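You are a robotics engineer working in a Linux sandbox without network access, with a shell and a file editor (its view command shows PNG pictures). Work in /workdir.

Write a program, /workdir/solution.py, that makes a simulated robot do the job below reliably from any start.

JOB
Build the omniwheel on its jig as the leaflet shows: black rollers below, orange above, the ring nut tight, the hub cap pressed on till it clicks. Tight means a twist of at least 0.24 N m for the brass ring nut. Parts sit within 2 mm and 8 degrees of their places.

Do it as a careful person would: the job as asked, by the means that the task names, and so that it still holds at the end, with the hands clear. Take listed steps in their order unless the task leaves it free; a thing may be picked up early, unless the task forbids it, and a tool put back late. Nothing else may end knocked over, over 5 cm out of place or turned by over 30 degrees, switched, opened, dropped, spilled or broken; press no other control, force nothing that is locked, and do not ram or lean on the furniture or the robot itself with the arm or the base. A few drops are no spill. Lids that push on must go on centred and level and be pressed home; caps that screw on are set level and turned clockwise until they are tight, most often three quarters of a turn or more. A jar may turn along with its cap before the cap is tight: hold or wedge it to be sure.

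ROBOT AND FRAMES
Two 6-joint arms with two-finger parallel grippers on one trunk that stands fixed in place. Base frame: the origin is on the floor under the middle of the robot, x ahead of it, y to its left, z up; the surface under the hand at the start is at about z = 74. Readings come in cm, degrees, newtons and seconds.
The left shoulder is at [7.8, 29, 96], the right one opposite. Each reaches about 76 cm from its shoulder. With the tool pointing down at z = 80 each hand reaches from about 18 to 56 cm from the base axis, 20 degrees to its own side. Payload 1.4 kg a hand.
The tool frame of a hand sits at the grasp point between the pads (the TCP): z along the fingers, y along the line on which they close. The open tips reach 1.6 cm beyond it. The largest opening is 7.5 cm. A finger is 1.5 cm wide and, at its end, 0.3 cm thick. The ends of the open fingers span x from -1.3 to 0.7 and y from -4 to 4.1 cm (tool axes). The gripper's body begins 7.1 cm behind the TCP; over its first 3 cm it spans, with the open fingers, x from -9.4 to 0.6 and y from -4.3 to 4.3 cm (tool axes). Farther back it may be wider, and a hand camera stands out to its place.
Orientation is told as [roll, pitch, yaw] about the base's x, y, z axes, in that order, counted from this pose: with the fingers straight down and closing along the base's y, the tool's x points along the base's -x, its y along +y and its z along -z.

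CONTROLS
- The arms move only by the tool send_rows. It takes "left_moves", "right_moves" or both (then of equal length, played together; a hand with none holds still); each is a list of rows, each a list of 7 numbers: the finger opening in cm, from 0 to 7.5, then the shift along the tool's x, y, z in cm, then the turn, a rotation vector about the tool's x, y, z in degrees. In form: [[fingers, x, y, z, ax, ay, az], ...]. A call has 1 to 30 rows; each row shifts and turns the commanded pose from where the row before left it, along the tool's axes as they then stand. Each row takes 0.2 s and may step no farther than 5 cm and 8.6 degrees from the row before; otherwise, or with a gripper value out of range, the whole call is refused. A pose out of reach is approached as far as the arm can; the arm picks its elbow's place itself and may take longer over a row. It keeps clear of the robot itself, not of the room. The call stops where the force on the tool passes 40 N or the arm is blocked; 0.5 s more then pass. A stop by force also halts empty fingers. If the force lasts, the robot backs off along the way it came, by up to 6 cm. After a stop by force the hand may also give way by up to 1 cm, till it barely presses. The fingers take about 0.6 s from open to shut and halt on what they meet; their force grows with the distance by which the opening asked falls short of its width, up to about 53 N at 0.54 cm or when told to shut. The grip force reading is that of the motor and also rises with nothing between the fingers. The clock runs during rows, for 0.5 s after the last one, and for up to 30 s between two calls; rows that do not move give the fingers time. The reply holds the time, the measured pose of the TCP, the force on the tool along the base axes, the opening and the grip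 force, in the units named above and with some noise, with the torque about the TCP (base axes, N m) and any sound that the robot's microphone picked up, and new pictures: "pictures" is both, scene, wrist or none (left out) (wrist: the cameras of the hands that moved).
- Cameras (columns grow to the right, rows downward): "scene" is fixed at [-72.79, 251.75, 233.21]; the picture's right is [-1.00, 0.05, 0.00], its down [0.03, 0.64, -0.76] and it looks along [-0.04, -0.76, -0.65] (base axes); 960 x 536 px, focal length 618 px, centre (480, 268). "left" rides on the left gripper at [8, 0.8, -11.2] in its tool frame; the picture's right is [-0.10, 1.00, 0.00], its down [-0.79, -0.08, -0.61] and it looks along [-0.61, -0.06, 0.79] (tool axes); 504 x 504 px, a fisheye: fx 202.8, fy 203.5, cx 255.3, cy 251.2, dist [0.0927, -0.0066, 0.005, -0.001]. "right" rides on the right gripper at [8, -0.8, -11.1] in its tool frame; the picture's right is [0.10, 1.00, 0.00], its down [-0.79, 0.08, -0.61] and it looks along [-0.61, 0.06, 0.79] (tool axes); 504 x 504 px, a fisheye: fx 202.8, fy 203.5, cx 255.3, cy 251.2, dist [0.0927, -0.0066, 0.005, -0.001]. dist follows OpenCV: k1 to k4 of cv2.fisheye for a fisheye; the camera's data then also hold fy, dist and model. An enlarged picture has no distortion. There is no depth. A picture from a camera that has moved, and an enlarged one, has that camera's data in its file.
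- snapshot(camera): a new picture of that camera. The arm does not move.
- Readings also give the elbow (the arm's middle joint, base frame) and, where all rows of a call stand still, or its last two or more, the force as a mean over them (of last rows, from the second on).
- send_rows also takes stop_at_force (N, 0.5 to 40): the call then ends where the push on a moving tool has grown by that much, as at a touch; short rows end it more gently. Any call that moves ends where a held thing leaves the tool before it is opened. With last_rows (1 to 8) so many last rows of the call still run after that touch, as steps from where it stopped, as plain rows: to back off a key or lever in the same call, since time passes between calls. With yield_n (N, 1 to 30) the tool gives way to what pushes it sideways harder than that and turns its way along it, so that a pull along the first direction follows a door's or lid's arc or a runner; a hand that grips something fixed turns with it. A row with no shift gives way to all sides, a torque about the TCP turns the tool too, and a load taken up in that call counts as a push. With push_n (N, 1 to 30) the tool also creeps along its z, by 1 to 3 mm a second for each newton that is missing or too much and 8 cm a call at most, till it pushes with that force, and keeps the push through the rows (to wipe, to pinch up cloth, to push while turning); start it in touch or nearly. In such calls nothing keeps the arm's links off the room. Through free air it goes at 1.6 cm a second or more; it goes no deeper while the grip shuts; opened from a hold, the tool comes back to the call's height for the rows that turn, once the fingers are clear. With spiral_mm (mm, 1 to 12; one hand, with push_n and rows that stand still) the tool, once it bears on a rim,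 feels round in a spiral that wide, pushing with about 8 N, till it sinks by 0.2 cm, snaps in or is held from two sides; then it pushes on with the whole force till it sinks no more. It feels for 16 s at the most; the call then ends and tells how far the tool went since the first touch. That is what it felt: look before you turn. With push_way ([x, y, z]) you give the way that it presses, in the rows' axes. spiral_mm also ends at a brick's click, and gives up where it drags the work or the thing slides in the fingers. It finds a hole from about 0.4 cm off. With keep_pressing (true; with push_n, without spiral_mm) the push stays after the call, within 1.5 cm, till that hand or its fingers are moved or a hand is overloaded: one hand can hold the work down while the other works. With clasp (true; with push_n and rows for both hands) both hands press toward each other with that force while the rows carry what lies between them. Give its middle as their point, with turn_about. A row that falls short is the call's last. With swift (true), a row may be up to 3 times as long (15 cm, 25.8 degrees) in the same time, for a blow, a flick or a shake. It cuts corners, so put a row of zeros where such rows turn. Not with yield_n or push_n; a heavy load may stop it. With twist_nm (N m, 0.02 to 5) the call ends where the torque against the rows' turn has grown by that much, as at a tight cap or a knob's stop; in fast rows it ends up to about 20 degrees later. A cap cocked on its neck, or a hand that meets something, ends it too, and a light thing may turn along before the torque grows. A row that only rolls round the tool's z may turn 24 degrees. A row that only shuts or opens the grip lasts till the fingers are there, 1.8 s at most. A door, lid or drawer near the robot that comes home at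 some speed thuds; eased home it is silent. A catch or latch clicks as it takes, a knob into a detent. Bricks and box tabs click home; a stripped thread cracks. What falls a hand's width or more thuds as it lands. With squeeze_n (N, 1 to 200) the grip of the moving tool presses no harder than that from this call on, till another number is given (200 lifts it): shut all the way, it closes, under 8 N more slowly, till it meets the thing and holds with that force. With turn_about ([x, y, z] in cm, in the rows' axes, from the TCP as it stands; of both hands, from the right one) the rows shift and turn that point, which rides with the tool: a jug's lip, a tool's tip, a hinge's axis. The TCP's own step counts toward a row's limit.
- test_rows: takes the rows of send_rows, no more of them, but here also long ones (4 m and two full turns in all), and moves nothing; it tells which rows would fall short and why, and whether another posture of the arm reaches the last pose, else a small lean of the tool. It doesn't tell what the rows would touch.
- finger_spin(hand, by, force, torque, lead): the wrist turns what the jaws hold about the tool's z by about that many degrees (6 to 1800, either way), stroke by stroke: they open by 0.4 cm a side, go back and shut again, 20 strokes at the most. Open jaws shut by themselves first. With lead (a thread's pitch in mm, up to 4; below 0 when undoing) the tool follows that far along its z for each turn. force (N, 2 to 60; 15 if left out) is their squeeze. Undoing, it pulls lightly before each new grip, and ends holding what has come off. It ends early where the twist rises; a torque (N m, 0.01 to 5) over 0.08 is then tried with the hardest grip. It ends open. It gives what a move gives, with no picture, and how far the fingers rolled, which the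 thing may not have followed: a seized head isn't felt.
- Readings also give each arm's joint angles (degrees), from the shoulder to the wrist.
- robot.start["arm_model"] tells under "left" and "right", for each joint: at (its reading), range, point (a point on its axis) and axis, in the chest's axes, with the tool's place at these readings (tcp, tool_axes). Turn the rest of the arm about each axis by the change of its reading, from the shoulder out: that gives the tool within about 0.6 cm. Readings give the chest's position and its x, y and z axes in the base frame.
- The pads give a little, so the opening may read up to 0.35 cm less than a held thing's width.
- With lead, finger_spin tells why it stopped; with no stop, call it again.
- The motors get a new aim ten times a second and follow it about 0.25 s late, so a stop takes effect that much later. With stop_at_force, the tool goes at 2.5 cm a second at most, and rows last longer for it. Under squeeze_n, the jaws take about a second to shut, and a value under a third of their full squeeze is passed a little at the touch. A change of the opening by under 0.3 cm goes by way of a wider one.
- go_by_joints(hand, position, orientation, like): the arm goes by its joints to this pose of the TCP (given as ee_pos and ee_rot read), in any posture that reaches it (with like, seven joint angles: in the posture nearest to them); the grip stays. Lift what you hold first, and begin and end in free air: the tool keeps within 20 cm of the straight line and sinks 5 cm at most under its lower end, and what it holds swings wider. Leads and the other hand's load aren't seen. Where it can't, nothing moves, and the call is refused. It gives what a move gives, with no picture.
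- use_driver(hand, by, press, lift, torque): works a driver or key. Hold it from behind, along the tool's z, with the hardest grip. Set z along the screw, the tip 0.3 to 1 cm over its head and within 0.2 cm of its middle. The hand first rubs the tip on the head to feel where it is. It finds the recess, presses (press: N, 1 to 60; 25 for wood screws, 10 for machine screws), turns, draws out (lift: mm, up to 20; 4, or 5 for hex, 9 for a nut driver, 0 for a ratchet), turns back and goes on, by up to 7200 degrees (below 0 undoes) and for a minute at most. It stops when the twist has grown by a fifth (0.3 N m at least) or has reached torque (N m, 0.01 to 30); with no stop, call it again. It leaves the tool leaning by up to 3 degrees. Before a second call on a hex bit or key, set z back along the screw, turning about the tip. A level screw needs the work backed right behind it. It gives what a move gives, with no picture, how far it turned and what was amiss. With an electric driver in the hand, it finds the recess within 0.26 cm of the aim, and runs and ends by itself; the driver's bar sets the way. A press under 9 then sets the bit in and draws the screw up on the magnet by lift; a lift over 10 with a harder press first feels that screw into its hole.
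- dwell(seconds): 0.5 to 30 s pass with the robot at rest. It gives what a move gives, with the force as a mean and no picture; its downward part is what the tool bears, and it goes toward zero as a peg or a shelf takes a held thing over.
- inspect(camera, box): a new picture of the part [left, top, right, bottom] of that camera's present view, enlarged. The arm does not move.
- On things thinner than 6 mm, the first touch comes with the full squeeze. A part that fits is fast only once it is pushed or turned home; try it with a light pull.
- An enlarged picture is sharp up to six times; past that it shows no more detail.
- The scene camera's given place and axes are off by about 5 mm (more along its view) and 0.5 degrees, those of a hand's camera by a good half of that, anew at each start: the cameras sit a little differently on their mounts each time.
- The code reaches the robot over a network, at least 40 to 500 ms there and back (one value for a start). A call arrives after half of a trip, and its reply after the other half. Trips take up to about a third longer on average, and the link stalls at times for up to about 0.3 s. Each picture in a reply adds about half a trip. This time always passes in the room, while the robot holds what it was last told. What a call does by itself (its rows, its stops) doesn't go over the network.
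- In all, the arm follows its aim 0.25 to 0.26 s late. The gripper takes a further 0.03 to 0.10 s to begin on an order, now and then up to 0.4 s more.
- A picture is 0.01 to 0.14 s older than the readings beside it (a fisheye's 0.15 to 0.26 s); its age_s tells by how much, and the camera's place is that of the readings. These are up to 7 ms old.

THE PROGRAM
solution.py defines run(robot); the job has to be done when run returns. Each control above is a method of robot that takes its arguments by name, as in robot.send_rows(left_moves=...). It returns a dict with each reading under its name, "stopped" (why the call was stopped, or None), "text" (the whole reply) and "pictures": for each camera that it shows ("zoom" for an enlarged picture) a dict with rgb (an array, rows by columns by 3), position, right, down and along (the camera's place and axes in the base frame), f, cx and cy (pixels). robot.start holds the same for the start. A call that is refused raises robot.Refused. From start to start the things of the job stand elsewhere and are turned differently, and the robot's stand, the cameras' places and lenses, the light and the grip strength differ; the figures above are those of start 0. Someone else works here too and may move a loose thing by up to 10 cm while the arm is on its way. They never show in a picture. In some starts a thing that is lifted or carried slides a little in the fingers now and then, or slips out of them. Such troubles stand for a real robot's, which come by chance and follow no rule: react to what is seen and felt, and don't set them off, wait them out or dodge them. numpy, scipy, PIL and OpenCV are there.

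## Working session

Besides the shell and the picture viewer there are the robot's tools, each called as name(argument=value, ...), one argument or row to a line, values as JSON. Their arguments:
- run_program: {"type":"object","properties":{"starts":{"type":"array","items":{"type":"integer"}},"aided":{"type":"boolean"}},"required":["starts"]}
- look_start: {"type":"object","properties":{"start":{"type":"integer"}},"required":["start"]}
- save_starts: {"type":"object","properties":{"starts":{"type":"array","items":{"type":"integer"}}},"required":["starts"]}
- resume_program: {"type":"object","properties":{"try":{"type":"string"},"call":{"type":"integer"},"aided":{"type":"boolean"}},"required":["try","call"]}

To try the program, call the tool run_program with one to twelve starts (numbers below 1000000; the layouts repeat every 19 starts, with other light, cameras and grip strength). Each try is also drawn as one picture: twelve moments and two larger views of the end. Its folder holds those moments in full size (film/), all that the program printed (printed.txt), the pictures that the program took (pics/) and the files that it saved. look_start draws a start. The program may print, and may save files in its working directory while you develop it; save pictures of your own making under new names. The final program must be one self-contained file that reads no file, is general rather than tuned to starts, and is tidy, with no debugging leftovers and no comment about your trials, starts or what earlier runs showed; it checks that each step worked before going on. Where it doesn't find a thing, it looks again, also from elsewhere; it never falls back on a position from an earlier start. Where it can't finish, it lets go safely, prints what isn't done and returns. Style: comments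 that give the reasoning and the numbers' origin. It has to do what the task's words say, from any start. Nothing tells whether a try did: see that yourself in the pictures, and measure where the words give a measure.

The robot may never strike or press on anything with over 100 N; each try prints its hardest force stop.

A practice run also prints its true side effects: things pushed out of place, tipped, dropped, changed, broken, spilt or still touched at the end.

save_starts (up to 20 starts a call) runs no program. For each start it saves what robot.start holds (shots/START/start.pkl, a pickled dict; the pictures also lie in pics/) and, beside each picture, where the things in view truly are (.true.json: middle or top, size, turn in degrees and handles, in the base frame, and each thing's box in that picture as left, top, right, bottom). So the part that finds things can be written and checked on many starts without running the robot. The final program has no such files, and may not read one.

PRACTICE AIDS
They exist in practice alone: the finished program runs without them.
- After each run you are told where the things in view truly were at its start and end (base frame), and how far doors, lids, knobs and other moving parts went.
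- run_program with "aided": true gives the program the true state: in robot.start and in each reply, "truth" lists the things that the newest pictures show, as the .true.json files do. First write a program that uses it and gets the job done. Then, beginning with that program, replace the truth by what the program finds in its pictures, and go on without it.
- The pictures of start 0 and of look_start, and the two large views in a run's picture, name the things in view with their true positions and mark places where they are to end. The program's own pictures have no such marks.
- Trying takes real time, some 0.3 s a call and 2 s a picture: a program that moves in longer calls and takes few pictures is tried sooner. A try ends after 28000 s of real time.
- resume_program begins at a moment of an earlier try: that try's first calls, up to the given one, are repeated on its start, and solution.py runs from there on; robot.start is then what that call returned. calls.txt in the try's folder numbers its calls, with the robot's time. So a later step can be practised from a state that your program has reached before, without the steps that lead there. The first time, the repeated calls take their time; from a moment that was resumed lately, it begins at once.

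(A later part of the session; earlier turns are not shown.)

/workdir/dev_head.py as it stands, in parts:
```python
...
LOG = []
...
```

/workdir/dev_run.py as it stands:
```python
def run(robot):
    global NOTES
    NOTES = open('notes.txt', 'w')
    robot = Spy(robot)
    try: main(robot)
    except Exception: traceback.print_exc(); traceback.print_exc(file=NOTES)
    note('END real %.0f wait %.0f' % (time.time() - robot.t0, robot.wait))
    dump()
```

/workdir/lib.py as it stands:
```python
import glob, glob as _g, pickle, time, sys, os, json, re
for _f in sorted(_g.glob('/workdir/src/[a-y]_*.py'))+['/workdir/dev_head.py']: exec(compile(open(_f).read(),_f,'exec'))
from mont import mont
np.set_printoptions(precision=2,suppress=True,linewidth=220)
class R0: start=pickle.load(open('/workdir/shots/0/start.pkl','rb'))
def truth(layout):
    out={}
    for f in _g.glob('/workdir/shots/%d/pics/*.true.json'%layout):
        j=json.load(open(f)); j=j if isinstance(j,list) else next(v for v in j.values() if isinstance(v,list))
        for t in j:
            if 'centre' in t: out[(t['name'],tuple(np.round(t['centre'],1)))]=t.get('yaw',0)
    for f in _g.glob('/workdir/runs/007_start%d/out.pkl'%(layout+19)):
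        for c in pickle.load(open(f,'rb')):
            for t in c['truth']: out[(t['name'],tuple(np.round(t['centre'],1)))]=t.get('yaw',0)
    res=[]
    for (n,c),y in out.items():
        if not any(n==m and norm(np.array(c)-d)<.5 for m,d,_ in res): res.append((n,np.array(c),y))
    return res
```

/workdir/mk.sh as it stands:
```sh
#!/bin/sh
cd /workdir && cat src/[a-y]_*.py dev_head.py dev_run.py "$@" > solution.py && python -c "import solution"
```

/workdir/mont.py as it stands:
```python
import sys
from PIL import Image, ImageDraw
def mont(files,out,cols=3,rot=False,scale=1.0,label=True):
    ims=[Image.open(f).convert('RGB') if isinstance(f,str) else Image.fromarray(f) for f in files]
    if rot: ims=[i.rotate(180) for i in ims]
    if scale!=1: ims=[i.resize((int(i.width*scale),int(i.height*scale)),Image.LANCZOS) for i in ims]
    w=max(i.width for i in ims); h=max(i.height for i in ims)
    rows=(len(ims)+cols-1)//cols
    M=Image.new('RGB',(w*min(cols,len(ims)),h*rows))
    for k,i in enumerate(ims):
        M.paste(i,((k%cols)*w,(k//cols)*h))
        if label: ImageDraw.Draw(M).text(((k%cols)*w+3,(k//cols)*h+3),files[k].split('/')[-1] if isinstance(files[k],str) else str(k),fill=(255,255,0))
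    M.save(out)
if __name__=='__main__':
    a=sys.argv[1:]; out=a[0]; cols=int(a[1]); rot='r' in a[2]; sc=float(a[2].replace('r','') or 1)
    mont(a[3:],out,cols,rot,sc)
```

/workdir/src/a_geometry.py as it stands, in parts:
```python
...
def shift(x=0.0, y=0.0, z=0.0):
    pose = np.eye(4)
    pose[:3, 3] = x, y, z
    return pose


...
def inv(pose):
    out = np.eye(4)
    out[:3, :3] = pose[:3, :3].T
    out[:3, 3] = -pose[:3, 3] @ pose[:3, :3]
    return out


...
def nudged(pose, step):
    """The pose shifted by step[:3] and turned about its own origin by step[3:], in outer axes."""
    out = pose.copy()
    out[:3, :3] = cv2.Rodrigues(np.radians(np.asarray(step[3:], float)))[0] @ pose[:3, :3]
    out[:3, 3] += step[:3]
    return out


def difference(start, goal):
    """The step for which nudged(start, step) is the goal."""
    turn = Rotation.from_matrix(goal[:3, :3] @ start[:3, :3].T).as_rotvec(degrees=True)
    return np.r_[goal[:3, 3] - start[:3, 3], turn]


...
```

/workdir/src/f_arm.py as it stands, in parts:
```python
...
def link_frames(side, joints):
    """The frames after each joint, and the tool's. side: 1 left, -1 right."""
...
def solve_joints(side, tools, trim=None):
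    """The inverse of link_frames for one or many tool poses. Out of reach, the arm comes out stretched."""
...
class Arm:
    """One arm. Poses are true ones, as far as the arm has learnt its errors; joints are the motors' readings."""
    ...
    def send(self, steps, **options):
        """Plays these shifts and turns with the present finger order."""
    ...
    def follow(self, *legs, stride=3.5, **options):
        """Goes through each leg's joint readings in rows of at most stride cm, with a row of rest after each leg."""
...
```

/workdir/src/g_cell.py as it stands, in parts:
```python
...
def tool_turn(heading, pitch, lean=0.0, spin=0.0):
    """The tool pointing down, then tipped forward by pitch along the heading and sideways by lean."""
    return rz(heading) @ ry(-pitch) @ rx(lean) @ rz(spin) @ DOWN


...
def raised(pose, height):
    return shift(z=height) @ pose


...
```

```bash
cd /workdir; head -75 runs/018_start4/notes.txt | cut -c1-170; tail -1 runs/018_start4/notes.txt; python mont.py my/a.png 4 0.8 $(ls runs/018_start4/o*holder.jpg | head -8)
```

```text
[77 106]  refine hub right True sup 0.6 moved [ 0.03 -0.09 -0.01 -0.07 -0.36 -0.1 ] at [ 64.08 -20.05  74.06]
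[77 106] PLAN hub [ 64.08 -20.05  74.06] right cost 0.77 w 2.2 open 3.7 drop 0 p35/r0 p35/r0 seat [0.  0.  2.4] 0.1s
[79 109]  refine hub right True sup 0.62 moved [-0.06  0.03  0.02 -0.32 -0.16  0.12] at [ 64.02 -20.02  74.09]
[80 110]     glide [-0.18  0.3  -1.27] err [0.18 0.08 0.02] rot 0.49 F [ 0.5 -0.1  1. ]
[81 111]     glide [-0.18 -0.08 -0.02] err [0.09 0.11 0.02] rot 0.16 F [-0.1 -0.2  0.3]
[82 112]     glide [-0.09 -0.11 -0.02] err [-0.11  0.   -0.26] rot 0.41 F [ 0.2  0.7 -0.6]
[83 113]     glide [ 0.11 -0.    0.11] err [-0.09 -0.02 -0.16] rot 0.4 F [-0.3  0.5 -0.2]
[84 114]     glide [ 0.09  0.02 -0.79] err [ 0.2  -0.06  0.28] rot 0.39 F [1.2 1.3 0.9]
[85 116]     glide [-0.2   0.06 -0.78] err [-0.15 -0.12 -0.04] rot 0.29 F [-2.1 -0.6  0.3]
[86 117]     glide [0.15 0.12 0.  ] err [ 0.04  0.09 -0.02] rot 0.25 F [ 4.3  1.2 -0.6]
[87 118]    fingers 0 -> 2.17 22.4
[89 122]   held True sup 0.58 off [-0.08 -0.   -0.1  -0.02 -0.99  0.02] gap 2.17
[89 122]   holder True sup 0.67 off [ 0.01  0.07 -0.01  0.2   0.46  0.32]
[90 124]     glide [ 0.34  0.65 -0.73] err [-0.14 -0.03 -0.12] rot 0.03 F [-1.7 -1.2 -0.6]
[91 125]     glide [0.14 0.03 0.  ] err [-0.07  0.   -0.3 ] rot 0.39 F [-5.7 -3.5 -0.3]
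[92 126]     glide [ 0.07 -0.    0.27] err [-0.02  0.03 -0.04] rot 0.4 F [-1.9 -1.3 -1.5]
[93 127]     glide [ 0.02 -0.03  0.04] err [ 0.03  0.06 -0.2 ] rot 0.18 F [-2.4 -2.4 -0.7]
[94 128]     glide [-0.03 -0.06  0.1 ] err [ 0.06  0.03 -0.08] rot 0.11 F [ 0.9  1.7 -2.9]
[95 129]     glide [-0.06 -0.03  0.08] err [ 0.04 -0.02 -0.07] rot 0.19 F [ 0.5  1.4 -0.7]
[96 130]     glide [-0.04  0.02  0.07] err [-0.01 -0.05  0.04] rot 0.13 F [1.7 2.1 0. ]
[97 131]     glide [0.01 0.05 0.  ] err [-0.1  -0.08 -0.05] rot 0.23 F [-0.2  0.1 -1.6]
[98 132]     glide [ 0.1   0.08 -0.32] err [0.04 0.01 0.35] rot 0.34 F [-1.2 -1.  -1.5]
[99 134]     glide [-0.04 -0.01 -0.83] err [0.07 0.05 0.64] rot 0.3 F [-3.6 -2.   1.8]
[100 135]    fingers 2.8 -> 2.75 0.1
[102 137]   holder True sup 0.72 off [ 0.01  0.13 -0.14  0.72  0.05  0.24]
[102 137]  refine hub right True sup 0.62 moved [-0.01 -0.08  0.21 -0.44 -0.34  0.15] at [48.54 -0.93 76.61]
[102 137] NOT SEATED hub
[103 137]  refine hub right True sup 0.6 moved [-0.02  0.06 -0.06  0.68 -0.13  0.1 ] at [48.52 -0.87 76.55]
[103 137] PLAN hub [48.52 -0.87 76.55] right cost 0.31 w 2.2 open 3.7 drop 0 p20/r-0 p20/r0 seat [0.  0.  2.4] 0.1s
[105 140]  refine hub right True sup 0.54 moved [0.04 0.03 0.01 0.29 0.15 0.  ] at [48.56 -0.85 76.57]
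[106 142]     glide [ 0.43  0.14 -0.94] err [-0.16  0.11  0.05] rot 0.29 F [-1.6 -1.1  0.3]
[107 143]     glide [ 0.16 -0.11 -0.05] err [0.   0.13 0.01] rot 0.22 F [-1.1 -1.   0.8]
[108 144]     glide [-0.   -0.13 -0.01] err [ 0.15  0.03 -0.01] rot 0.32 F [-1.4 -0.6  0.5]
[109 145]     glide [-0.15 -0.03  0.  ] err [ 0.07  0.06 -0.02] rot 0.6 F [-0.4 -0.1 -0.3]
[110 146]     glide [-0.07 -0.06 -1.07] err [0.05 0.05 0.22] rot 0.4 F [-0.3 -0.4 -0.3]
[111 147]     glide [-0.05 -0.05 -0.72] err [-0.01  0.06 -0.04] rot 0.38 F [0.  0.5 0.6]
[112 149]    fingers 0 -> 2.17 23.9
[114 151]   held True sup 0.57 off [ 0.07 -0.03 -0.15  0.17 -0.65 -0.28] gap 2.17
[114 151]   holder True sup 0.7 off [-0.05  0.    0.02 -0.09  0.26  0.13]
[115 153]     glide [ 0.21  0.29 -0.69] err [-0.16 -0.23 -0.2 ] rot 0.3 F [-2.1 -2.  -0.6]
[116 154]     glide [0.16 0.23 0.05] err [ 0.04 -0.06 -0.06] rot 0.21 F [-1.2 -0.1 -0.8]
[117 155]     glide [-0.04  0.06  0.06] err [ 0.    0.09 -0.22] rot 0.11 F [ 1.   0.1 -1.2]
[118 156]     glide [-0.   -0.09  0.22] err [-0.08  0.03 -0.25] rot 0.24 F [ 0.  -0.1 -1.4]
[119 157]     glide [ 0.08 -0.03  0.15] err [-0.08 -0.   -0.07] rot 0.3 F [-2.1 -1.2 -0.8]
[120 158]     glide [0.08 0.   0.07] err [ 0.09  0.06 -0.01] rot 0.31 F [ 1.5  0.9 -0.6]
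[121 159]     glide [-0.09 -0.06  0.01] err [-0.05 -0.12  0.16] rot 0.46 F [-1.2 -1.7 -1.1]
[122 160]     glide [ 0.05  0.12 -0.01] err [ 0.09 -0.06 -0.1 ] rot 0.23 F [ 1.1  0.8 -1.7]
[123 161]     glide [-0.09  0.06 -0.37] err [ 0.02 -0.01  0.13] rot 0.3 F [ 3.3  1.9 -0.1]
[124 162]     glide [-0.02  0.01 -0.6 ] err [ 0.03 -0.01  0.56] rot 0.21 F [-0.9 -0.5  0. ]
[125 164]    fingers 2.8 -> 2.78 0.0
[127 166]   holder True sup 0.73 off [ 0.03  0.1  -0.1   0.73  0.01  0.2 ]
[127 166]  refine hub right True sup 0.59 moved [ 0.   -0.07  0.23 -0.44 -0.3  -0.18] at [48.55 -0.93 76.63]
[127 166] NOT SEATED hub
[128 166]  refine hub right True sup 0.58 moved [ 0.01  0.04 -0.05  0.68 -0.08  0.04] at [48.57 -0.89 76.58]
[128 166] PLAN hub [48.57 -0.89 76.58] right cost 0.31 w 2.2 open 3.7 drop 0 p20/r-0 p20/r0 seat [0.  0.  2.4] 0.1s
[130 169]  refine hub right True sup 0.59 moved [ 0.01  0.06 -0.04  0.33  0.03  0.04] at [48.57 -0.82 76.54]
[131 171]     glide [ 0.06 -0.3  -1.55] err [-0.13 -0.05  0.12] rot 0.35 F [-0.2 -0.1  0.9]
[132 172]     glide [ 0.13  0.05 -0.12] err [ 0.05 -0.01 -0.1 ] rot 0.27 F [-2.2 -0.5 -0.5]
[133 173]     glide [-0.05  0.01 -1.  ] err [0.13 0.03 0.2 ] rot 0.07 F [-4.9 -3.4  0.8]
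[134 174]     glide [-0.13 -0.03 -0.7 ] err [0.13 0.09 0.08] rot 0.16 F [1.8 1.9 0.4]
[135 175]     glide [-0.13 -0.09 -0.08] err [-0.13 -0.06 -0.39] rot 0.44 F [-5.4 -2.6  0.6]
[136 176]     glide [0.13 0.06 0.24] err [-0.06  0.05 -0.13] rot 0.27 F [ 2.   0.5 -0.1]
[137 177]     glide [ 0.06 -0.05  0.13] err [-0.1   0.07 -0.2 ] rot 0.09 F [1.3 0.9 0.1]
[138 179]    fingers 0 -> 2.16 24.4
[140 181]   held True sup 0.58 off [-0.04 -0.02 -0.26  0.11 -0.79 -0.1 ] gap 2.16
[140 181]   holder True sup 0.7 off [-0.08  0.13  0.02  0.18  0.2   0.42]
[141 183]     glide [ 0.07  0.18 -1.26] err [-0.09 -0.25 -0.3 ] rot 0.43 F [-1.  -1.  -0.9]
[142 184]     glide [0.09 0.25 0.15] err [ 0.07 -0.03  0.02] rot 0.15 F [-2.4 -1.7 -0.4]
[143 185]     glide [-0.07  0.03  0.  ] err [ 0.07 -0.03  0.  ] rot 0.15 F [-1.2 -1.8 -1.3]
[144 186]     glide [-0.07  0.03  0.  ] err [-0.09  0.01 -0.21] rot 0.18 F [ 2.   1.2 -0.8]
[145 187]     glide [ 0.09 -0.01  0.09] err [-0.08 -0.05 -0.18] rot 0.28 F [-5.4 -2.9 -1.6]
[146 188]     glide [0.08 0.05 0.18] err [-0.03  0.1   0.1 ] rot 0.21 F [ 0.2 -0.2 -0.4]
[147 189]     glide [ 0.03 -0.1  -0.43] err [0.12 0.07 0.32] rot 0.39 F [ 0.4 -0.1 -0.4]
[148 190]     glide [-0.12 -0.07 -0.8 ] err [ 0.03 -0.11  0.27] rot 0.29 F [1.8 1.8 0.5]
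[149 192]    fingers 2.8 -> 2.83 0.1
[338 468] END real 394 wait 353
```

View /workdir/my/a.png

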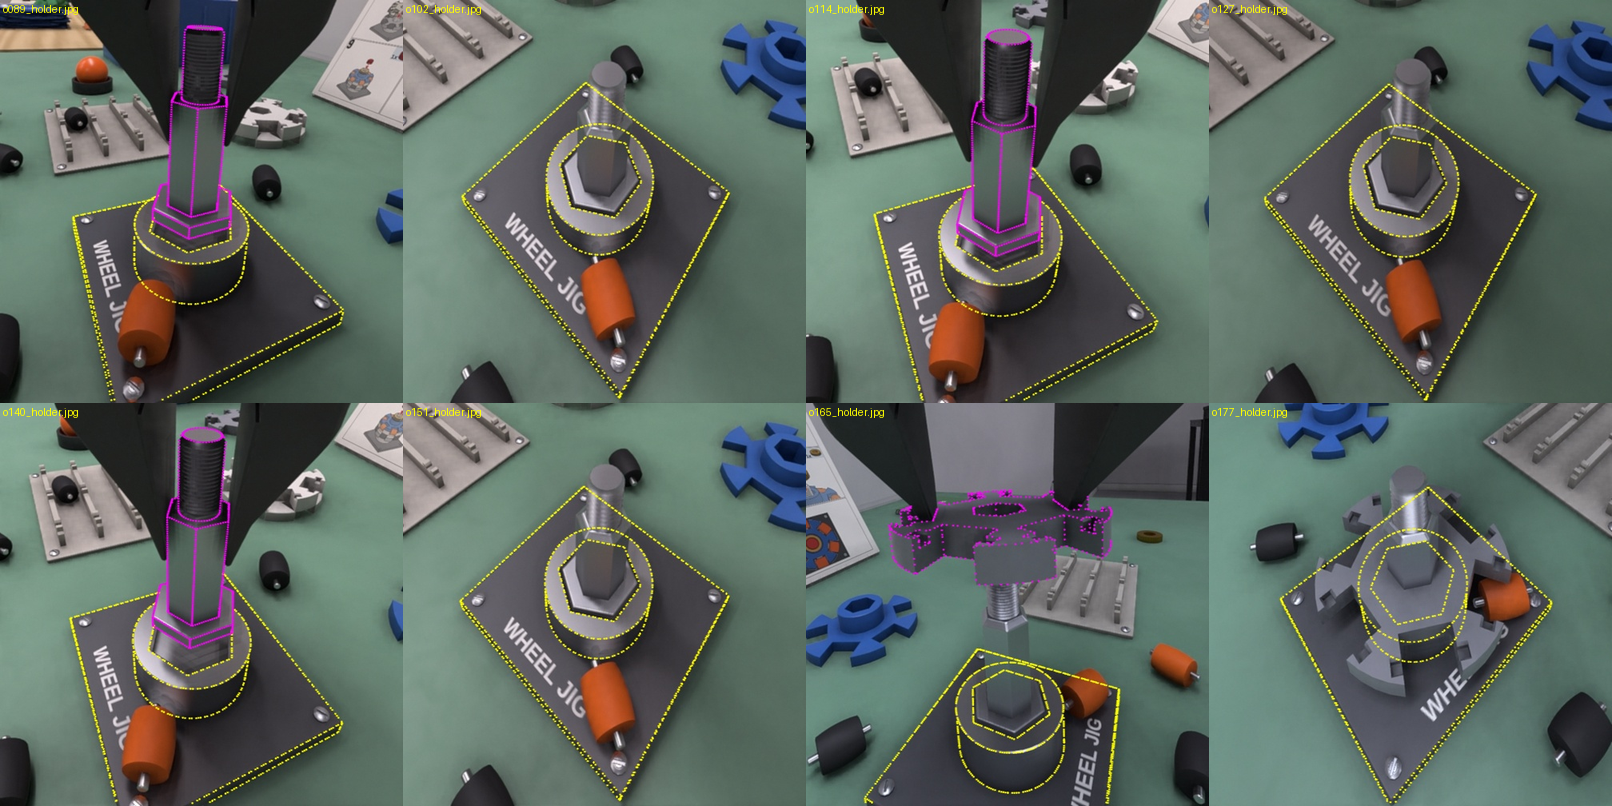

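```bash
cd /workdir && sed -n '79,400p' runs/018_start4/notes.txt | awk '{n=substr($1,2)+0} !/glide/ || (n>165&&n<177) || (n>190 && n<200)' | grep -v "refine.*True sup 0.[6-9].* 7[45]\.[0-9 ]*\]$" | cut -c1-150 | head -60; python mont.py my/a.png 4 0.8 $(ls runs/018_start4/o*holder.jpg | tail -n +9 | head -12)
```

```text
[154 204] PLAN grey disc [70.72 30.81 74.11] left cost 0.99 w 5.71 open 7.21 drop 0 p42/r-0 p43/r0 seat [-0.02 -0.06  3.2 ] 0.1s
[163 215]    fingers 0 -> 5.64 25.0
[165 219]   held True sup 0.56 off [-0.12 -0.01 -0.19 -0.04  0.32  0.01] gap 5.64
[165 219]   holder True sup 0.72 off [-0.17 -0.13  0.03 -0.02  0.23 -0.21]
[166 220]     glide [ 0.1  -0.35 -0.74] err [ 0.08 -0.12  0.06] rot 0.15 F [ 3.7 -1.7  0.6]
[167 222]     glide [-0.08  0.12 -0.06] err [-0.05  0.03 -0.22] rot 0.3 F [ 2.4 -1.6  0.2]
[168 223]     glide [ 0.05 -0.03  0.07] err [-0.05  0.04 -0.1 ] rot 0.33 F [ 0.2  0.4 -0.2]
[169 224]     glide [ 0.05 -0.04  0.1 ] err [-0.02 -0.02 -0.21] rot 0.25 F [ 0.8 -0.2 -0.6]
[170 225]     glide [ 0.02  0.02 -2.44] err [ 0.04 -0.07  0.41] rot 0.3 F [-1.   0.9  0.5]
[171 226]     glide [-0.04  0.07 -0.41] err [0.06 0.01 0.03] rot 0.27 F [-0.8 -0.1  0.4]
[172 227]     glide [-0.06 -0.01 -0.03] err [ 0.04  0.   -0.02] rot 0.22 F [-0.9 -0.3  0.5]
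[173 228]     glide [-0.04 -0.   -0.59] err [ 0.07 -0.02  0.09] rot 0.41 F [ 2.9 -2.5 -0.9]
[174 230]     glide [-0.07  0.02 -0.71] err [0.08 0.   0.37] rot 0.15 F [0.7 0.2 0.9]
[175 231]    fingers 6.31 -> 6.32 0.1
[177 233]   holder True sup 0.77 off [-0.07  0.06  0.03 -0.5   0.34 -0.12]
[177 233]  refine grey disc left True sup 0.62 moved [-0.08  0.01  0.04  0.81 -0.06 -0.06] at [48.45 -0.9  77.24]
[177 233] INSTALLED grey disc
[179 236] PLAN black roller [37.76 23.45 74.96] left cost 1.43 w 2.0 open 3.5 drop 0 p-0/r-0 p-1/r42 seat [-3.55  1.97  4.25] 0.8s
[185 245]    fingers 0 -> 1.86 24.8
[187 250]   held True sup 0.65 off [-0.02 -0.01 -0.24  0.18  0.13 -0.08] gap 1.86
[187 250]   holder True sup 0.6 off [-0.12 -0.12  0.02 -0.75  0.57 -0.52]
[191 256]     glide [-0.16  0.17 -0.08] err [ 0.12 -0.11  0.05] rot 0.46 F [0.8 0.4 1. ]
[192 256]     glide [-0.12  0.11 -0.05] err [-0.11  0.06 -0.19] rot 0.58 F [1.4 1.  0.1]
[193 258]     glide [ 0.11 -0.06  0.04] err [-0.02 -0.04  0.07] rot 0.25 F [ 0.2 -0.6  0.1]
[194 259]     glide [ 0.02  0.04 -0.44] err [ 0.08 -0.06  0.16] rot 0.24 F [ 0.3 -0.8  0.3]
[195 260]     glide [-0.08  0.06 -0.67] err [ 0.1  -0.08  0.07] rot 0.43 F [-0.4 -0.3  0.9]
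[196 261]     glide [-0.1   0.08 -0.59] err [ 0.12 -0.01  0.22] rot 0.66 F [-1.4  0.6  2.5]
[197 263]    fingers 2.6 -> 2.57 0.2
[199 267]   holder True sup 0.63 off [-0.01 -0.    0.03 -0.35  0.19 -1.08]
[199 267]  measure black roller left [45.    1.12 77.25] OK [44.65  1.43 79.78] tilt 1.01 sup [0.56 0.63 0.43] col 0.97 240
[199 267]  refine black roller left True sup 0.63 moved [  -0.35    0.3     1.53    1.76    1.77 -179.68] at [44.65  1.43 79.78]
[199 267] NOT SEATED black roller
[201 270] PLAN black roller [39.73 13.55 75.  ] left cost 1.18 w 2.0 open 3.5 drop 0 p34/r6 p26/r-42 seat [-0.07  3.95  4.29] 1.6s
[210 282]    fingers 0 -> 1.85 25.3
[212 285]   held True sup 0.67 off [-0.1  -0.   -0.14  0.11  0.9   0.14] gap 1.85
[212 285]   holder True sup 0.6 off [-0.03  0.02 -0.09 -0.4   0.56 -0.91]
[221 296]    fingers 2.6 -> 2.65 0.0
[223 299]   holder True sup 0.61 off [-0.01 -0.04  0.03 -0.27  0.19 -1.37]
[223 299]  refine black roller left True sup 0.59 moved [ 0.04  0.01 -0.12 -0.    0.77  0.49] at [48.52  3.11 78.17]
[223 299] INSTALLED black roller
[225 302] PLAN black roller [37.31  7.14 75.02] left cost 1.96 w 2.0 open 3.5 drop 0 p27/r6 p20/r43 seat [-3.58 -2.03  4.22] 1.5s
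[235 316]    fingers 0 -> 1.86 25.2
[237 319]   held True sup 0.72 off [-0.02  0.   -0.14  0.23  0.69  0.3 ] gap 1.86
[237 319]   holder True sup 0.57 off [-0.1  -0.12  0.02 -0.8   0.48 -1.77]
[246 329]    fingers 2.6 -> 2.61 0.1
[248 332]   holder True sup 0.56 off [-0.01  0.01  0.   -0.4   0.22 -0.11]
[248 332]  refine black roller left True sup 0.64 moved [ 0.38 -0.1   0.34  2.02  1.02 -9.44] at [45.35 -2.98 78.56]
[248 332] NOT SEATED black roller
[250 335] PLAN black roller [45.76 19.21 75.35] left cost 7.11 w 3.2 open 4.7 drop 0.77 p30/r1 p6/r1 seat [-3.55  1.97  4.25] 0.8s
[252 338]  measure black roller left [45.76 19.21 74.35] OK [45.5  19.26 75.47] tilt 5.18 sup [0.31 0.41 0.51] col 0.83 228
[252 338]  refine black roller left True sup 0.51 moved [-0.26  0.05  0.13 -1.01  5.09 -0.18] at [45.5  19.26 75.47]
[259 347]    fingers 0 -> 2.63 24.6
[260 349]    fingers 4.7 -> 4.69 0.0
[262 352] PLAN black roller [39.66 -2.65 75.05] right cost 2.0 w 2.0 open 3.5 drop 0 p35/r-6 p25/r42 seat [-0.13 -4.05  4.23] 1.6s
[271 371]    fingers 0 -> 1.85 24.2
[273 375]   held True sup 0.71 off [-0.19 -0.01 -0.19  0.17  0.29 -0.01] gap 1.85
[273 375]   holder True sup 0.58 off [ 0.03  0.01 -0.17 -0.26  0.25 -0.14]
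[282 385]    fingers 2.6 -> 2.66 0.0
[284 389]   holder True sup 0.62 off [ 0.01  0.05 -0.03 -0.16  0.21 -0.05]
[284 389]  refine black roller right True sup 0.59 moved [ 0.07 -0.01 -0.12 -0.02  0.01  0.63] at [48.48 -4.92 78.12]
```

View /workdir/my/a.png

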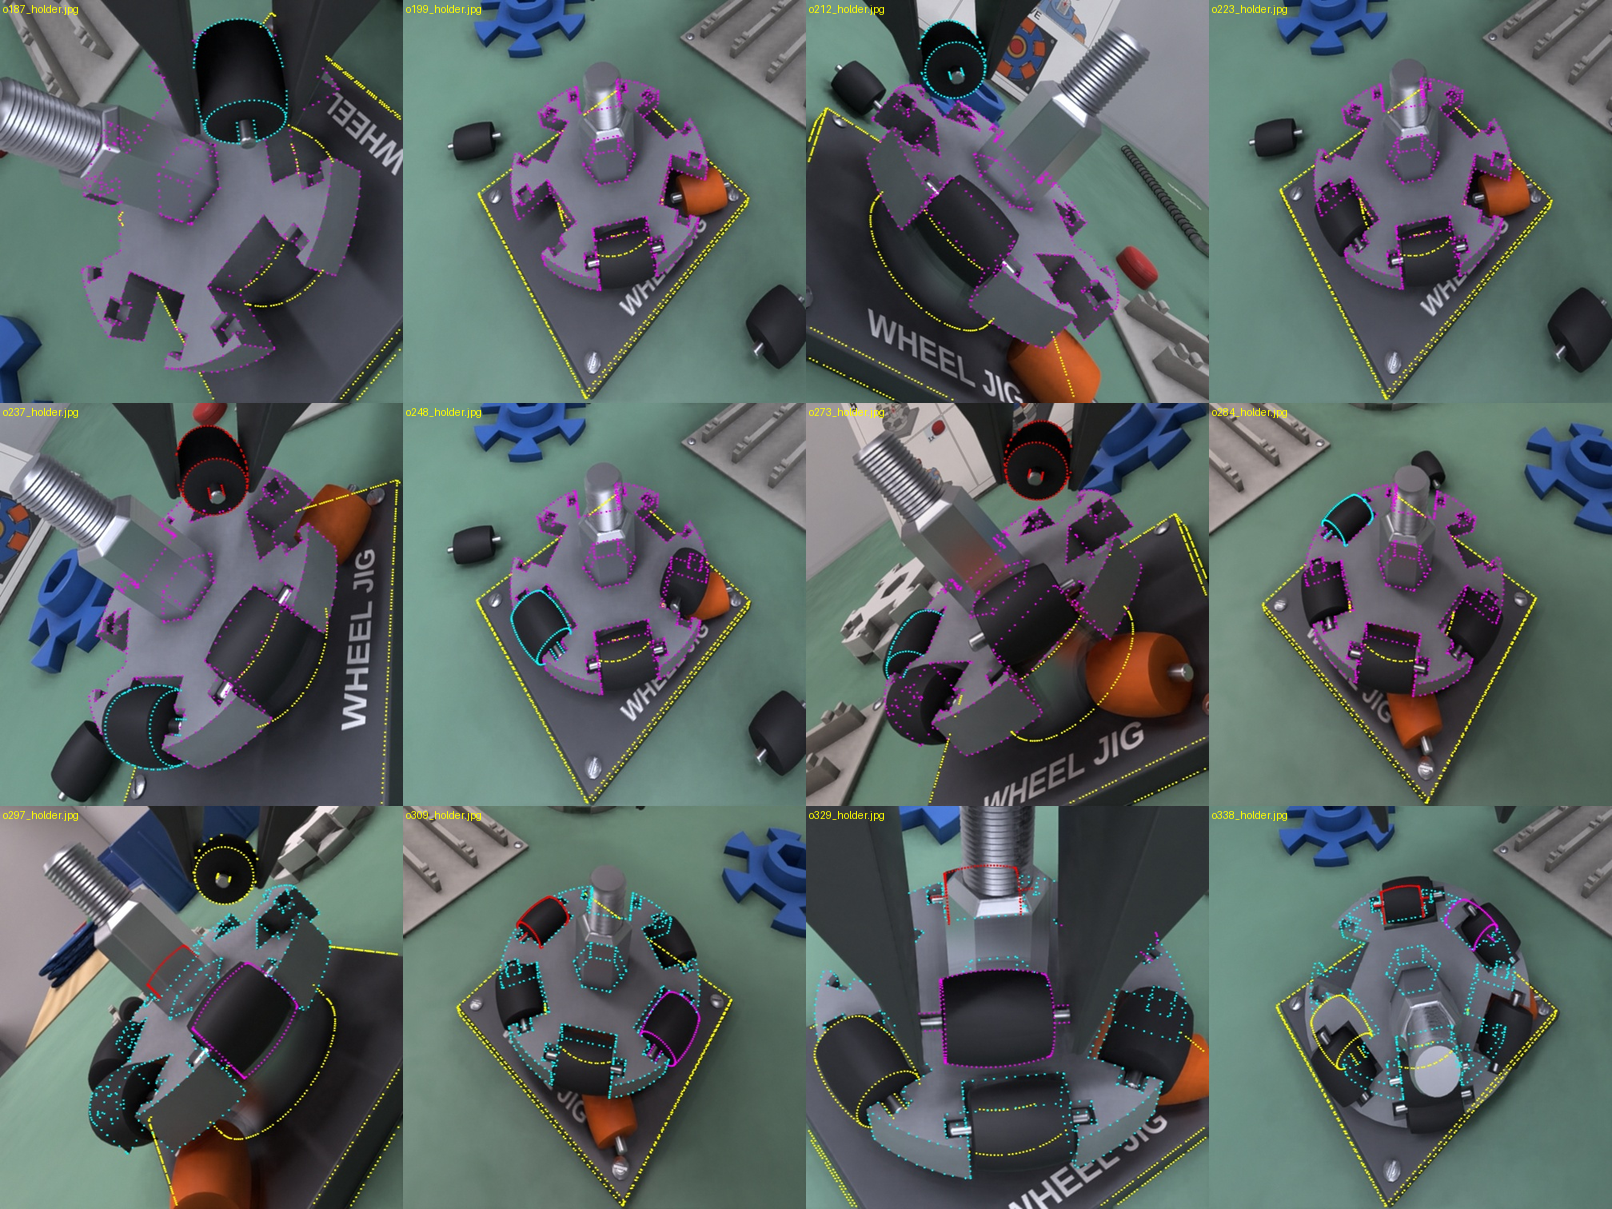

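```bash
cd /workdir && cat > t5.py <<'EOF'
from lib import *
from scipy.optimize import least_squares
for d in ('runs/016_start0','runs/016_start30'):
    L=pickle.load(open(d+'/log.pkl','rb')); out=[e for e in L if e[0]=='out'][0][1]
    C=np.array([o[1] for o in out if o[0]==0]); Q=np.array([o[2] for o in out if o[0]==0])
    for j in range(6):
        def res(p): return np.clip(Q[:-1,j],C[1:,j]+p[1]-p[0],C[1:,j]+p[1]+p[0])-Q[1:,j]
        r=min((least_squares(res,[f,(Q-C)[:,j].mean()],loss='soft_l1',f_scale=.03) for f in (.05,.15,.3)),key=lambda r:r.cost)
        e=res(r.x); print(j+1,r.x,'sd',e.std().round(3),'med',np.median(abs(e)).round(3),'raw',(Q-C)[:,j].std().round(3),'range',np.ptp((Q-C)[:,j]).round(2))
    for j in (0,3,4):
        print('J',j+1,' '.join('%d:%d(%d)'%(100*a,100*b,100*(c-(Q-C)[:,j].mean())) for a,b,c in zip(np.diff(C[:,j]),np.diff(Q[:,j]),(Q-C)[1:,j]))[:420])
print(json.load(open('shots/0/pics/000_left.true.json')).__repr__()[:600])
L=pickle.load(open('runs/018_start4/log.pkl','rb')); print(L[20][4]['text'])
EOF
python t5.py; python mont.py my/a.png 3 r1.1 runs/018_start4/pics/{199,248,273}_zoom.png 2>/dev/null || ls runs/018_start4/pics | head
```

```text
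1 [ 0.13 -0.04] sd 0.084 med 0.052 raw 0.143 range 0.61
2 [ 0.36 -0.04] sd 0.124 med 0.081 raw 0.308 range 1.17
3 [0.23 0.08] sd 0.266 med 0.162 raw 0.328 range 1.61
4 [ 0.23 -0.08] sd 0.246 med 0.145 raw 0.328 range 1.63
5 [ 0.24 -0.05] sd 0.123 med 0.084 raw 0.205 range 0.89
6 [0.16 0.01] sd 0.122 med 0.066 raw 0.174 range 0.82
J 1 58:25(-9) -38:-25(3) -1:0(4) -27:-17(14) 85:70(0) -39:-31(7) 21:16(2) 37:26(-8) -110:-83(19) 242:223(0) 47:35(-12) 262:258(-16) 6:9(-13) -7:-4(-9) -278:-237(31) -91:-103(19) -1:3(23) 41:17(0) -2:-2(0) 0:0(0) 28:15(-14) 15:15(-15) -4:0(-10) -9:-2(-2) -3:0(1) 51:32(-17) -26:0(9) -65:-60(14) -5:1(21) -86:-83(24) -252:-256(20) 93:63(-8) 38:38(-9) -91:-83(-2) -10:-8(0) -31:-22(8) -25:-17(16) -7:-14(9) 151:133(-8) -23:-12(
J 4 -32:-102(-29) -6:17(-6) 3:2(-8) -26:-16(2) -76:-79(0) 30:27(-3) 22:-13(-39) 35:18(-56) 280:297(-40) -353:-281(31) -67:-102(-3) -16:-20(-8) -28:14(33) 10:-15(7) 193:141(-45) -128:-71(11) 27:-17(-34) 63:71(-26) 3:-7(-36) 1:18(-19) 14:34(0) 2:20(18) -3:-3(18) 19:-3(-4) 1:-3(-9) 28:29(-8) -2:-12(-18) -59:-55(-14) 9:4(-19) 43:67(5) -58:-54(8) -38:-36(10) -40:-37(14) 237:145(-77) -44:25(-7) -92:-68(15) 282:242(-24) -11:9(-
J 5 0:-12(-1) 10:1(-9) 6:0(-16) -8:6(-1) -28:0(27) 6:-10(9) 4:3(8) 39:33(1) -87:-46(42) 8:-23(10) -40:-52(-1) -158:-120(36) 112:59(-16) 1:-2(-20) -12:21(13) 28:8(-6) -20:1(15) 9:-1(5) -3:3(12) 8:0(3) 14:-2(-13) -112:-92(6) 1:15(21) -3:-6(18) -10:5(34) 47:-3(-16) -1:10(-5) 228:229(-3) -1:0(-2) -45:-31(11) 17:11(6) 30:31(6) 178:159(-12) 109:82(-38) 24:50(-12) -46:-20(13) -24:-9(28) 43:-2(-17) -181:-128(36) 34:-11(-9) 24:20
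1 [ 0.11 -0.05] sd 0.087 med 0.049 raw 0.128 range 0.56
2 [0.37 0.09] sd 0.133 med 0.067 raw 0.316 range 1.25
3 [ 0.11 -0.05] sd 0.248 med 0.146 raw 0.27 range 1.1
4 [0.09 0.1 ] sd 0.209 med 0.142 raw 0.227 range 1.1
5 [ 0.2  -0.07] sd 0.142 med 0.098 raw 0.21 range 1.01
6 [ 0.19 -0.07] sd 0.118 med 0.067 raw 0.206 range 1.01
J 1 58:35(-4) -38:-21(13) -1:-4(9) -27:-29(7) 85:75(-1) -39:-29(7) 21:11(-1) 37:19(-19) -110:-66(25) 242:200(-17) 47:41(-23) 262:292(7) 6:-4(-4) -7:-16(-13) -278:-254(10) -91:-102(-1) -1:-6(-6) 41:30(-17) -2:-1(-16) 0:7(-10) 28:15(-23) 15:28(-10) -4:0(-5) -9:1(5) -3:2(11) 51:33(-5) -26:-12(8) -65:-62(10) -5:-9(6) -86:-100(-6) -252:-221(24) 93:43(-25) 38:60(-3) -91:-67(19) -10:-16(13) -31:-30(14) -25:-38(2) -7:1(11) 151:1
J 4 -32:0(25) -6:-19(11) 3:0(8) -26:14(49) -76:-126(0) 30:25(-4) 22:32(4) 35:32(1) 280:289(10) -353:-369(-6) -67:-36(24) -16:-48(-7) -28:-26(-6) 10:-5(-22) 193:156(-59) -128:-82(-13) 27:17(-24) 63:73(-14) 3:20(2) 1:22(23) 14:39(48) 2:-45(0) -3:10(14) 19:-5(-10) 1:35(23) 28:-22(-27) -2:14(-10) -59:-92(-43) 9:38(-15) 43:46(-11) -58:-34(12) -38:-68(-17) -40:-17(6) 237:208(-22) -44:0(22) -92:-97(16) 282:217(-49) -11:21(-15) 
J 5 0:17(-5) 10:19(3) 6:-2(-5) -8:-9(-6) -28:12(34) 6:-19(8) 4:-3(0) 39:34(-5) -87:-42(38) 8:-29(0) -40:-29(11) -158:-118(51) 112:37(-23) 1:-8(-34) -12:17(-3) 28:33(1) -20:-13(9) 9:10(9) -3:0(13) 8:8(12) 14:-7(-9) -112:-70(32) 1:0(31) -3:0(36) -10:-18(28) 47:26(7) -1:-11(-2) 228:193(-37) -1:10(-25) -45:-30(-10) 17:39(11) 30:6(-12) 178:174(-15) 109:116(-8) 24:31(-1) -46:-20(24) -24:-39(9) 43:40(7) -181:-161(27) 34:9(2) 24
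{'time_s': 0.0, 'things': [{'name': 'wheel hub', 'centre': [60.4, 8.2, 78.2], 'size': [3.4, 3.9, 8.4], 'yaw': -154.0, 'tilt': 0, 'foot_top_z': [74.0, 82.4], 'box': [239, 288, 254, 323]}, {'name': 'grey lower disc', 'centre': [74.6, 32.0, 74.6], 'size': [9.3, 9.6, 1.3], 'yaw': -1.0, 'tilt': 0, 'foot_top_z': [74.0, 75.3]}, {'name': 'white middle disc', 'centre': [60.3, 24.7, 75.1], 'size': [9.6, 9.6, 2.2], 'yaw': 103.0, 'tilt': 0, 'foot_top_z': [74.0, 76.2], 'box': [293, 273, 315, 306]}, {'name': 'blue top disc', 'centre': [60.0, -1.3, 75.3], 'size': [9.6, 9.3, 2.5], 'yaw': -87.0, 'tilt': 0, 'fo
clock: 129.1
left_ee_pos: [21.03, 42.87, 98.36]
left_ee_rot: [0.1, -12.6, 35.1]
left_wrist_force: [0.6, 0.6, 0.8]
left_ft_torque: [-0.03, -0.03, 0.03]
left_finger_gap: 7.49
left_gripper_force: 0.0
left_joint angles: [-40.3, -18.4, 0.0, 118.2, 67.6, 89.0, -5.1]
left_elbow: [1.16, 25.59, 121.0]
right_ee_pos: [47.87, 0.84, 83.09]
right_ee_rot: [0.8, -37.3, 57.8]
right_wrist_force: [0.5, 1.4, -0.7]
right_ft_torque: [0.0, 0.0, -0.02]
right_finger_gap: 2.17
right_gripper_force: 22.7
right_joint angles: [33.1, 40.5, 0.0, 89.1, 16.0, 74.6, -20.1]
right_elbow: [22.26, -19.44, 116.43]
right joints allow a turn about the tool's z of: [140.0, -100.0]
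chest position: [-0.01, -0.0, 95.98]
chest axes: [[1.0, 0.0, 0.0], [0.0, 1.0, 0.0], [0.0, 0.0, 1.0]]
091_zoom.json
091_zoom.png
095_zoom.json
095_zoom.png
098_zoom.json
098_zoom.png
110_zoom.json
110_zoom.png
125_zoom.json
125_zoom.png
```

```bash
cd /workdir && cat > t6.py <<'EOF'
from lib import *
L=[e for e in pickle.load(open('runs/018_start4/log.pkl','rb')) if e[0]=='call' and e[2]=='send_rows']
def pose(r,n):
    T=link_frames(1 if n=='left' else -1,np.delete(r[n+'_joint angles'],2))[-1]; T[:3,3]=r[n+'_ee_pos']; return T
for n,sd in (('right',-1),('left',1)):
    idle=[];zero=[];aim=pose(L[0][4],n); E=[]
    for a,b in zip(L,L[1:]):
        rows=b[3].get(n+'_moves'); d=difference(pose(a[4],n),pose(b[4],n))
        if rows is None: idle.append(d); continue
        if not np.any(np.array(rows)[:,1:]): zero.append(d)
        for r in rows: aim=aim@nudged(np.eye(4),np.array(r[1:]))
        E.append((b[1],len(rows),difference(aim,pose(b[4],n)),solve_joints(sd,pose(b[4],n))-solve_joints(sd,aim)))
    print(n,'idle',np.median(abs(np.array(idle)),0)*10,'zero',np.median(abs(np.array(zero)),0)*10)
    for e in (E[:22] if n=='right' else E[::12]): print(*e)
EOF
python t6.py
```

```text
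right idle [0. 0. 0. 0. 0. 0.] zero [0.55 0.4  0.85 1.27 1.27 0.84]
76 17 [ 0.17 -0.19  0.43 -0.11  0.   -0.33] [-0.16  0.26 -1.46  1.23  0.19  0.06]
78 7 [ 0.26 -0.33  0.71  0.02 -0.29 -0.  ] [-0.41 -0.34 -0.88  0.83 -0.19 -0.37]
80 2 [ 0.39 -0.24  0.74  0.41 -0.43  0.04] [-0.45 -0.24 -1.11  0.76 -0.51 -0.24]
81 2 [ 0.48 -0.13  0.76  0.35 -0.52 -0.09] [-0.32  0.01 -1.6   0.98 -0.3  -0.08]
82 2 [ 0.34  0.04  0.49  0.01 -0.3  -0.03] [-0.03  0.24 -1.49  0.94  0.05 -0.04]
83 2 [ 0.25  0.02  0.33 -0.3  -0.06 -0.04] [ 0.05  0.41 -1.53  1.11  0.3  -0.11]
84 2 [ 0.45 -0.05  0.62 -0.13 -0.41 -0.01] [-0.1   0.27 -1.8   1.1   0.13 -0.21]
85 2 [ 0.32 -0.24  0.57  0.1  -0.32 -0.21] [-0.33 -0.13 -0.98  0.75 -0.08 -0.09]
86 2 [ 0.36 -0.15  0.55 -0.1  -0.41 -0.31] [-0.16  0.04 -1.21  0.8   0.25  0.  ]
87 2 [ 0.36 -0.14  0.52  0.04 -0.4  -0.33] [-0.19  0.05 -1.17  0.74  0.13  0.08]
88 15 [ 0.14 -0.58  0.19 -0.13  0.01 -0.67] [-0.59 -0.61  0.52  0.17  0.13  0.01]
90 2 [ 0.   -0.53  0.07 -0.26  0.12 -0.48] [-0.44 -0.57  0.69  0.13  0.15 -0.05]
91 2 [-0.12 -0.44 -0.24 -0.52  0.4  -0.29] [-0.26 -0.13  0.52  0.25  0.19 -0.1 ]
92 2 [-0.14 -0.4  -0.29 -0.78  0.69 -0.21] [-0.2   0.17 -0.08  0.95  0.23 -0.16]
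93 2 [-0.13 -0.3  -0.49 -0.88  0.72 -0.02] [-0.1   0.56 -0.3   0.89  0.23 -0.27]
94 2 [-0.08 -0.26 -0.57 -0.92  0.67  0.06] [-0.09  0.77 -0.47  0.87  0.24 -0.37]
95 2 [-0.03 -0.28 -0.64 -1.07  0.79  0.05] [-0.12  1.01 -0.79  1.14  0.29 -0.42]
96 2 [-0.07 -0.29 -0.6  -1.06  0.66  0.13] [-0.08  0.82 -0.53  0.98  0.31 -0.5 ]
97 2 [-0.16 -0.38 -0.65 -1.01  0.77 -0.08] [-0.13  0.64 -0.1   0.74  0.32 -0.3 ]
98 2 [-0.14 -0.36 -0.29 -0.79  0.63 -0.27] [-0.14  0.18 -0.07  0.87  0.34 -0.08]
99 3 [-0.05 -0.36  0.35 -0.57  0.43 -0.29] [-0.22 -0.48 -0.39  1.57  0.23 -0.09]
100 2 [ 0.19 -0.2   0.49 -0.3   0.01 -0.39] [-0.21 -0.35 -0.74  1.26  0.3   0.01]
left idle [0. 0. 0. 0. 0. 0.] zero [0.45 0.35 0.9  0.66 1.74 1.52]
153 18 [-0.36  0.21 -0.22 -0.29  0.23 -0.03] [-0.31 -0.78  1.88 -0.86 -0.44 -0.07]
168 2 [-0.29  0.11 -0.51  0.62  0.73  0.31] [0.19 0.26 0.32 0.27 0.45 0.28]
183 2 [ 0.   -0.06 -0.01 -0.31 -0.12  0.42] [-0.08 -0.09  0.22 -0.29 -0.28  0.35]
196 3 [ 0.14 -0.04  0.36 -0.58 -0.63  0.48] [ 0.03 -0.34  0.16 -0.62  0.39  0.34]
211 14 [-0.32  0.05 -0.32  0.04  0.15  0.23] [ 0.17  0.08  0.9  -0.92  0.3   0.27]
226 9 [ 0.   -0.29  0.13 -0.08 -0.11  0.16] [ 0.43 -0.03 -0.29  0.05  0.26  0.54]
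240 2 [-0.24 -0.18  0.02 -0.28  0.17  0.01] [ 0.32 -0.14  0.02  0.25  0.    0.52]
255 2 [-0.   -0.    0.17 -0.32 -0.21  0.56] [-0.06 -0.39  0.22 -0.02 -0.02  0.57]
319 2 [-0.15 -0.19 -0.33 -0.24  0.45 -0.12] [ 0.16  0.5  -0.03 -0.1  -0.34  0.08]
332 2 [-0.04 -0.02  0.03  0.1  -0.15  0.03] [ 0.1  -0.17  0.25 -0.15  0.19  0.1 ]
```

```bash
cd /workdir && cat > x8.py <<'EOF'
def main(robot):
    arm = Arm(robot, 'left'); out = {}
    T = shift(48, 5, 88) @ tool_turn(-30, 28)
    Arm(robot, 'right').follow([np.array([-30, 5, 100, 70, 90, 0.])])
    arm.follow([solve_joints(1, T)])
    def rec(k): out.setdefault(k, []).append(np.r_[difference(T, link_frames(1, arm.joints)[-1]), arm.joints])
    for k in range(60): arm.send(np.zeros((1, 6))); rec('one')
    for k in range(25): arm.send(np.zeros((8, 6))); rec('eight')
    for k in range(25): arm.send(np.zeros((1, 6)), stop_at_force=30); rec('force')
    rng = np.random.default_rng(0)
    def play(F): arm.send([difference(np.eye(4), inv(a) @ b) for a, b in zip(F, F[1:])])
    for k in range(50):
        A = shift(*rng.normal(size=2) * .5, 2) @ T
        play([T, A, A, raised(T, 1.5), raised(T, 1), raised(T, .5), T] + [T] * (k % 2) * 3); rec('down%d' % (k % 2))
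    for k, v in out.items():
        v = np.array(v); e = v - v.mean(0)
        print(k, 'mean', v.mean(0)[:3], 'sd', v.std(0), 'ac', [round(float((e[l:, :2] * e[:-l, :2]).mean() / (e[:, :2] ** 2).mean()), 2) for l in (1, 2, 3, 5)])
    LOG.append(('out', out))
EOF
./mk.sh x8.py
```

```text
(no output)
```

run_program(
  starts=[4],
  aided=true,
)

```text
start 4: the program ran to its end; ended at 241 s after 162 calls; force stops 0; side effects: none; picture: runs/019_start4/film.png
truly, at the start (base frame, cm): wheel hub middle [63.7, -18.9, 78.2], turned -167.0 degrees; grey lower disc middle [69.9, 31.8, 74.6], turned -137.0 degrees; white middle disc middle [62.9, 14.6, 75.1], turned -83.0 degrees; blue top disc middle [64.3, -4.7, 75.3], turned -98.0 degrees; black barrel roller middle [37.0, 24.1, 75.0], turned 28.0 degrees; black barrel roller middle [56.1, 4.2, 75.0], turned -118.0 degrees; black barrel roller middle [36.8, 7.9, 75.0], turned -77.0 degrees; black barrel roller middle [45.1, 20.0, 75.4], turned -83.0 degrees; black barrel roller middle [39.1, 14.3, 75.0], turned -56.0 degrees; black barrel roller middle [39.3, -1.9, 75.0], turned 83.0 degrees; orange barrel roller middle [33.0, -4.4, 75.0], turned -1.0 degrees; orange barrel roller middle [57.6, -26.7, 75.0], turned 15.0 degrees; orange barrel roller middle [32.0, -22.8, 75.0], turned 126.0 degrees; orange barrel roller middle [44.7, -3.3, 75.8], turned 61.0 degrees; orange barrel roller middle [53.2, -32.0, 75.0], turned -17.0 degrees; orange barrel roller middle [39.9, -8.8, 75.0], turned -31.0 degrees
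truly, at the end (base frame, cm): wheel hub middle [63.7, -18.9, 78.2], turned -167.0 degrees; grey lower disc middle [69.9, 31.8, 74.6], turned -137.0 degrees; white middle disc middle [62.9, 14.6, 75.1], turned -83.0 degrees; blue top disc middle [64.3, -4.7, 75.3], turned -98.0 degrees; black barrel roller middle [37.0, 24.1, 75.0], turned 28.0 degrees; black barrel roller middle [56.1, 4.2, 75.0], turned -118.0 degrees; black barrel roller middle [36.8, 7.9, 75.0], turned -77.0 degrees; black barrel roller middle [45.1, 20.0, 75.4], turned -83.0 degrees; black barrel roller middle [39.1, 14.3, 75.0], turned -56.0 degrees; black barrel roller middle [39.3, -1.9, 75.0], turned 83.0 degrees; orange barrel roller middle [33.0, -4.4, 75.0], turned -1.0 degrees; orange barrel roller middle [57.6, -26.7, 75.0], turned 15.0 degrees; orange barrel roller middle [32.0, -22.8, 75.0], turned 126.0 degrees; orange barrel roller middle [44.7, -3.3, 75.8], turned 61.0 degrees; orange barrel roller middle [53.2, -32.0, 75.0], turned -17.0 degrees; orange barrel roller middle [39.9, -8.8, 75.0], turned -31.0 degrees
one mean [-0.2 -0.1  0.1] sd [0.05 0.01 0.01 0.03 0.06 0.05 0.03 0.05 0.1  0.09 0.02 0.03] ac [0.96, 0.92, 0.88, 0.8]
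eight mean [-0.09 -0.1   0.1 ] sd [0.02 0.   0.01 0.04 0.08 0.03 0.01 0.04 0.1  0.14 0.   0.04] ac [0.9, 0.79, 0.66, 0.43]
force mean [-0.06 -0.09  0.09] sd [0.   0.   0.   0.02 0.04 0.   0.01 0.04 0.07 0.08 0.   0.  ] ac [0.81, 0.6, 0.51, 0.31]
down0 mean [ 0.27 -0.21  0.59] sd [0.16 0.12 0.18 0.11 0.13 0.06 0.11 0.4  0.87 0.54 0.12 0.1 ] ac [0.64, 0.45, 0.44, 0.41]
down1 mean [ 0.3  -0.17  0.55] sd [0.17 0.14 0.18 0.12 0.13 0.05 0.15 0.37 0.86 0.53 0.12 0.14] ac [0.46, 0.36, 0.29, 0.27]
```

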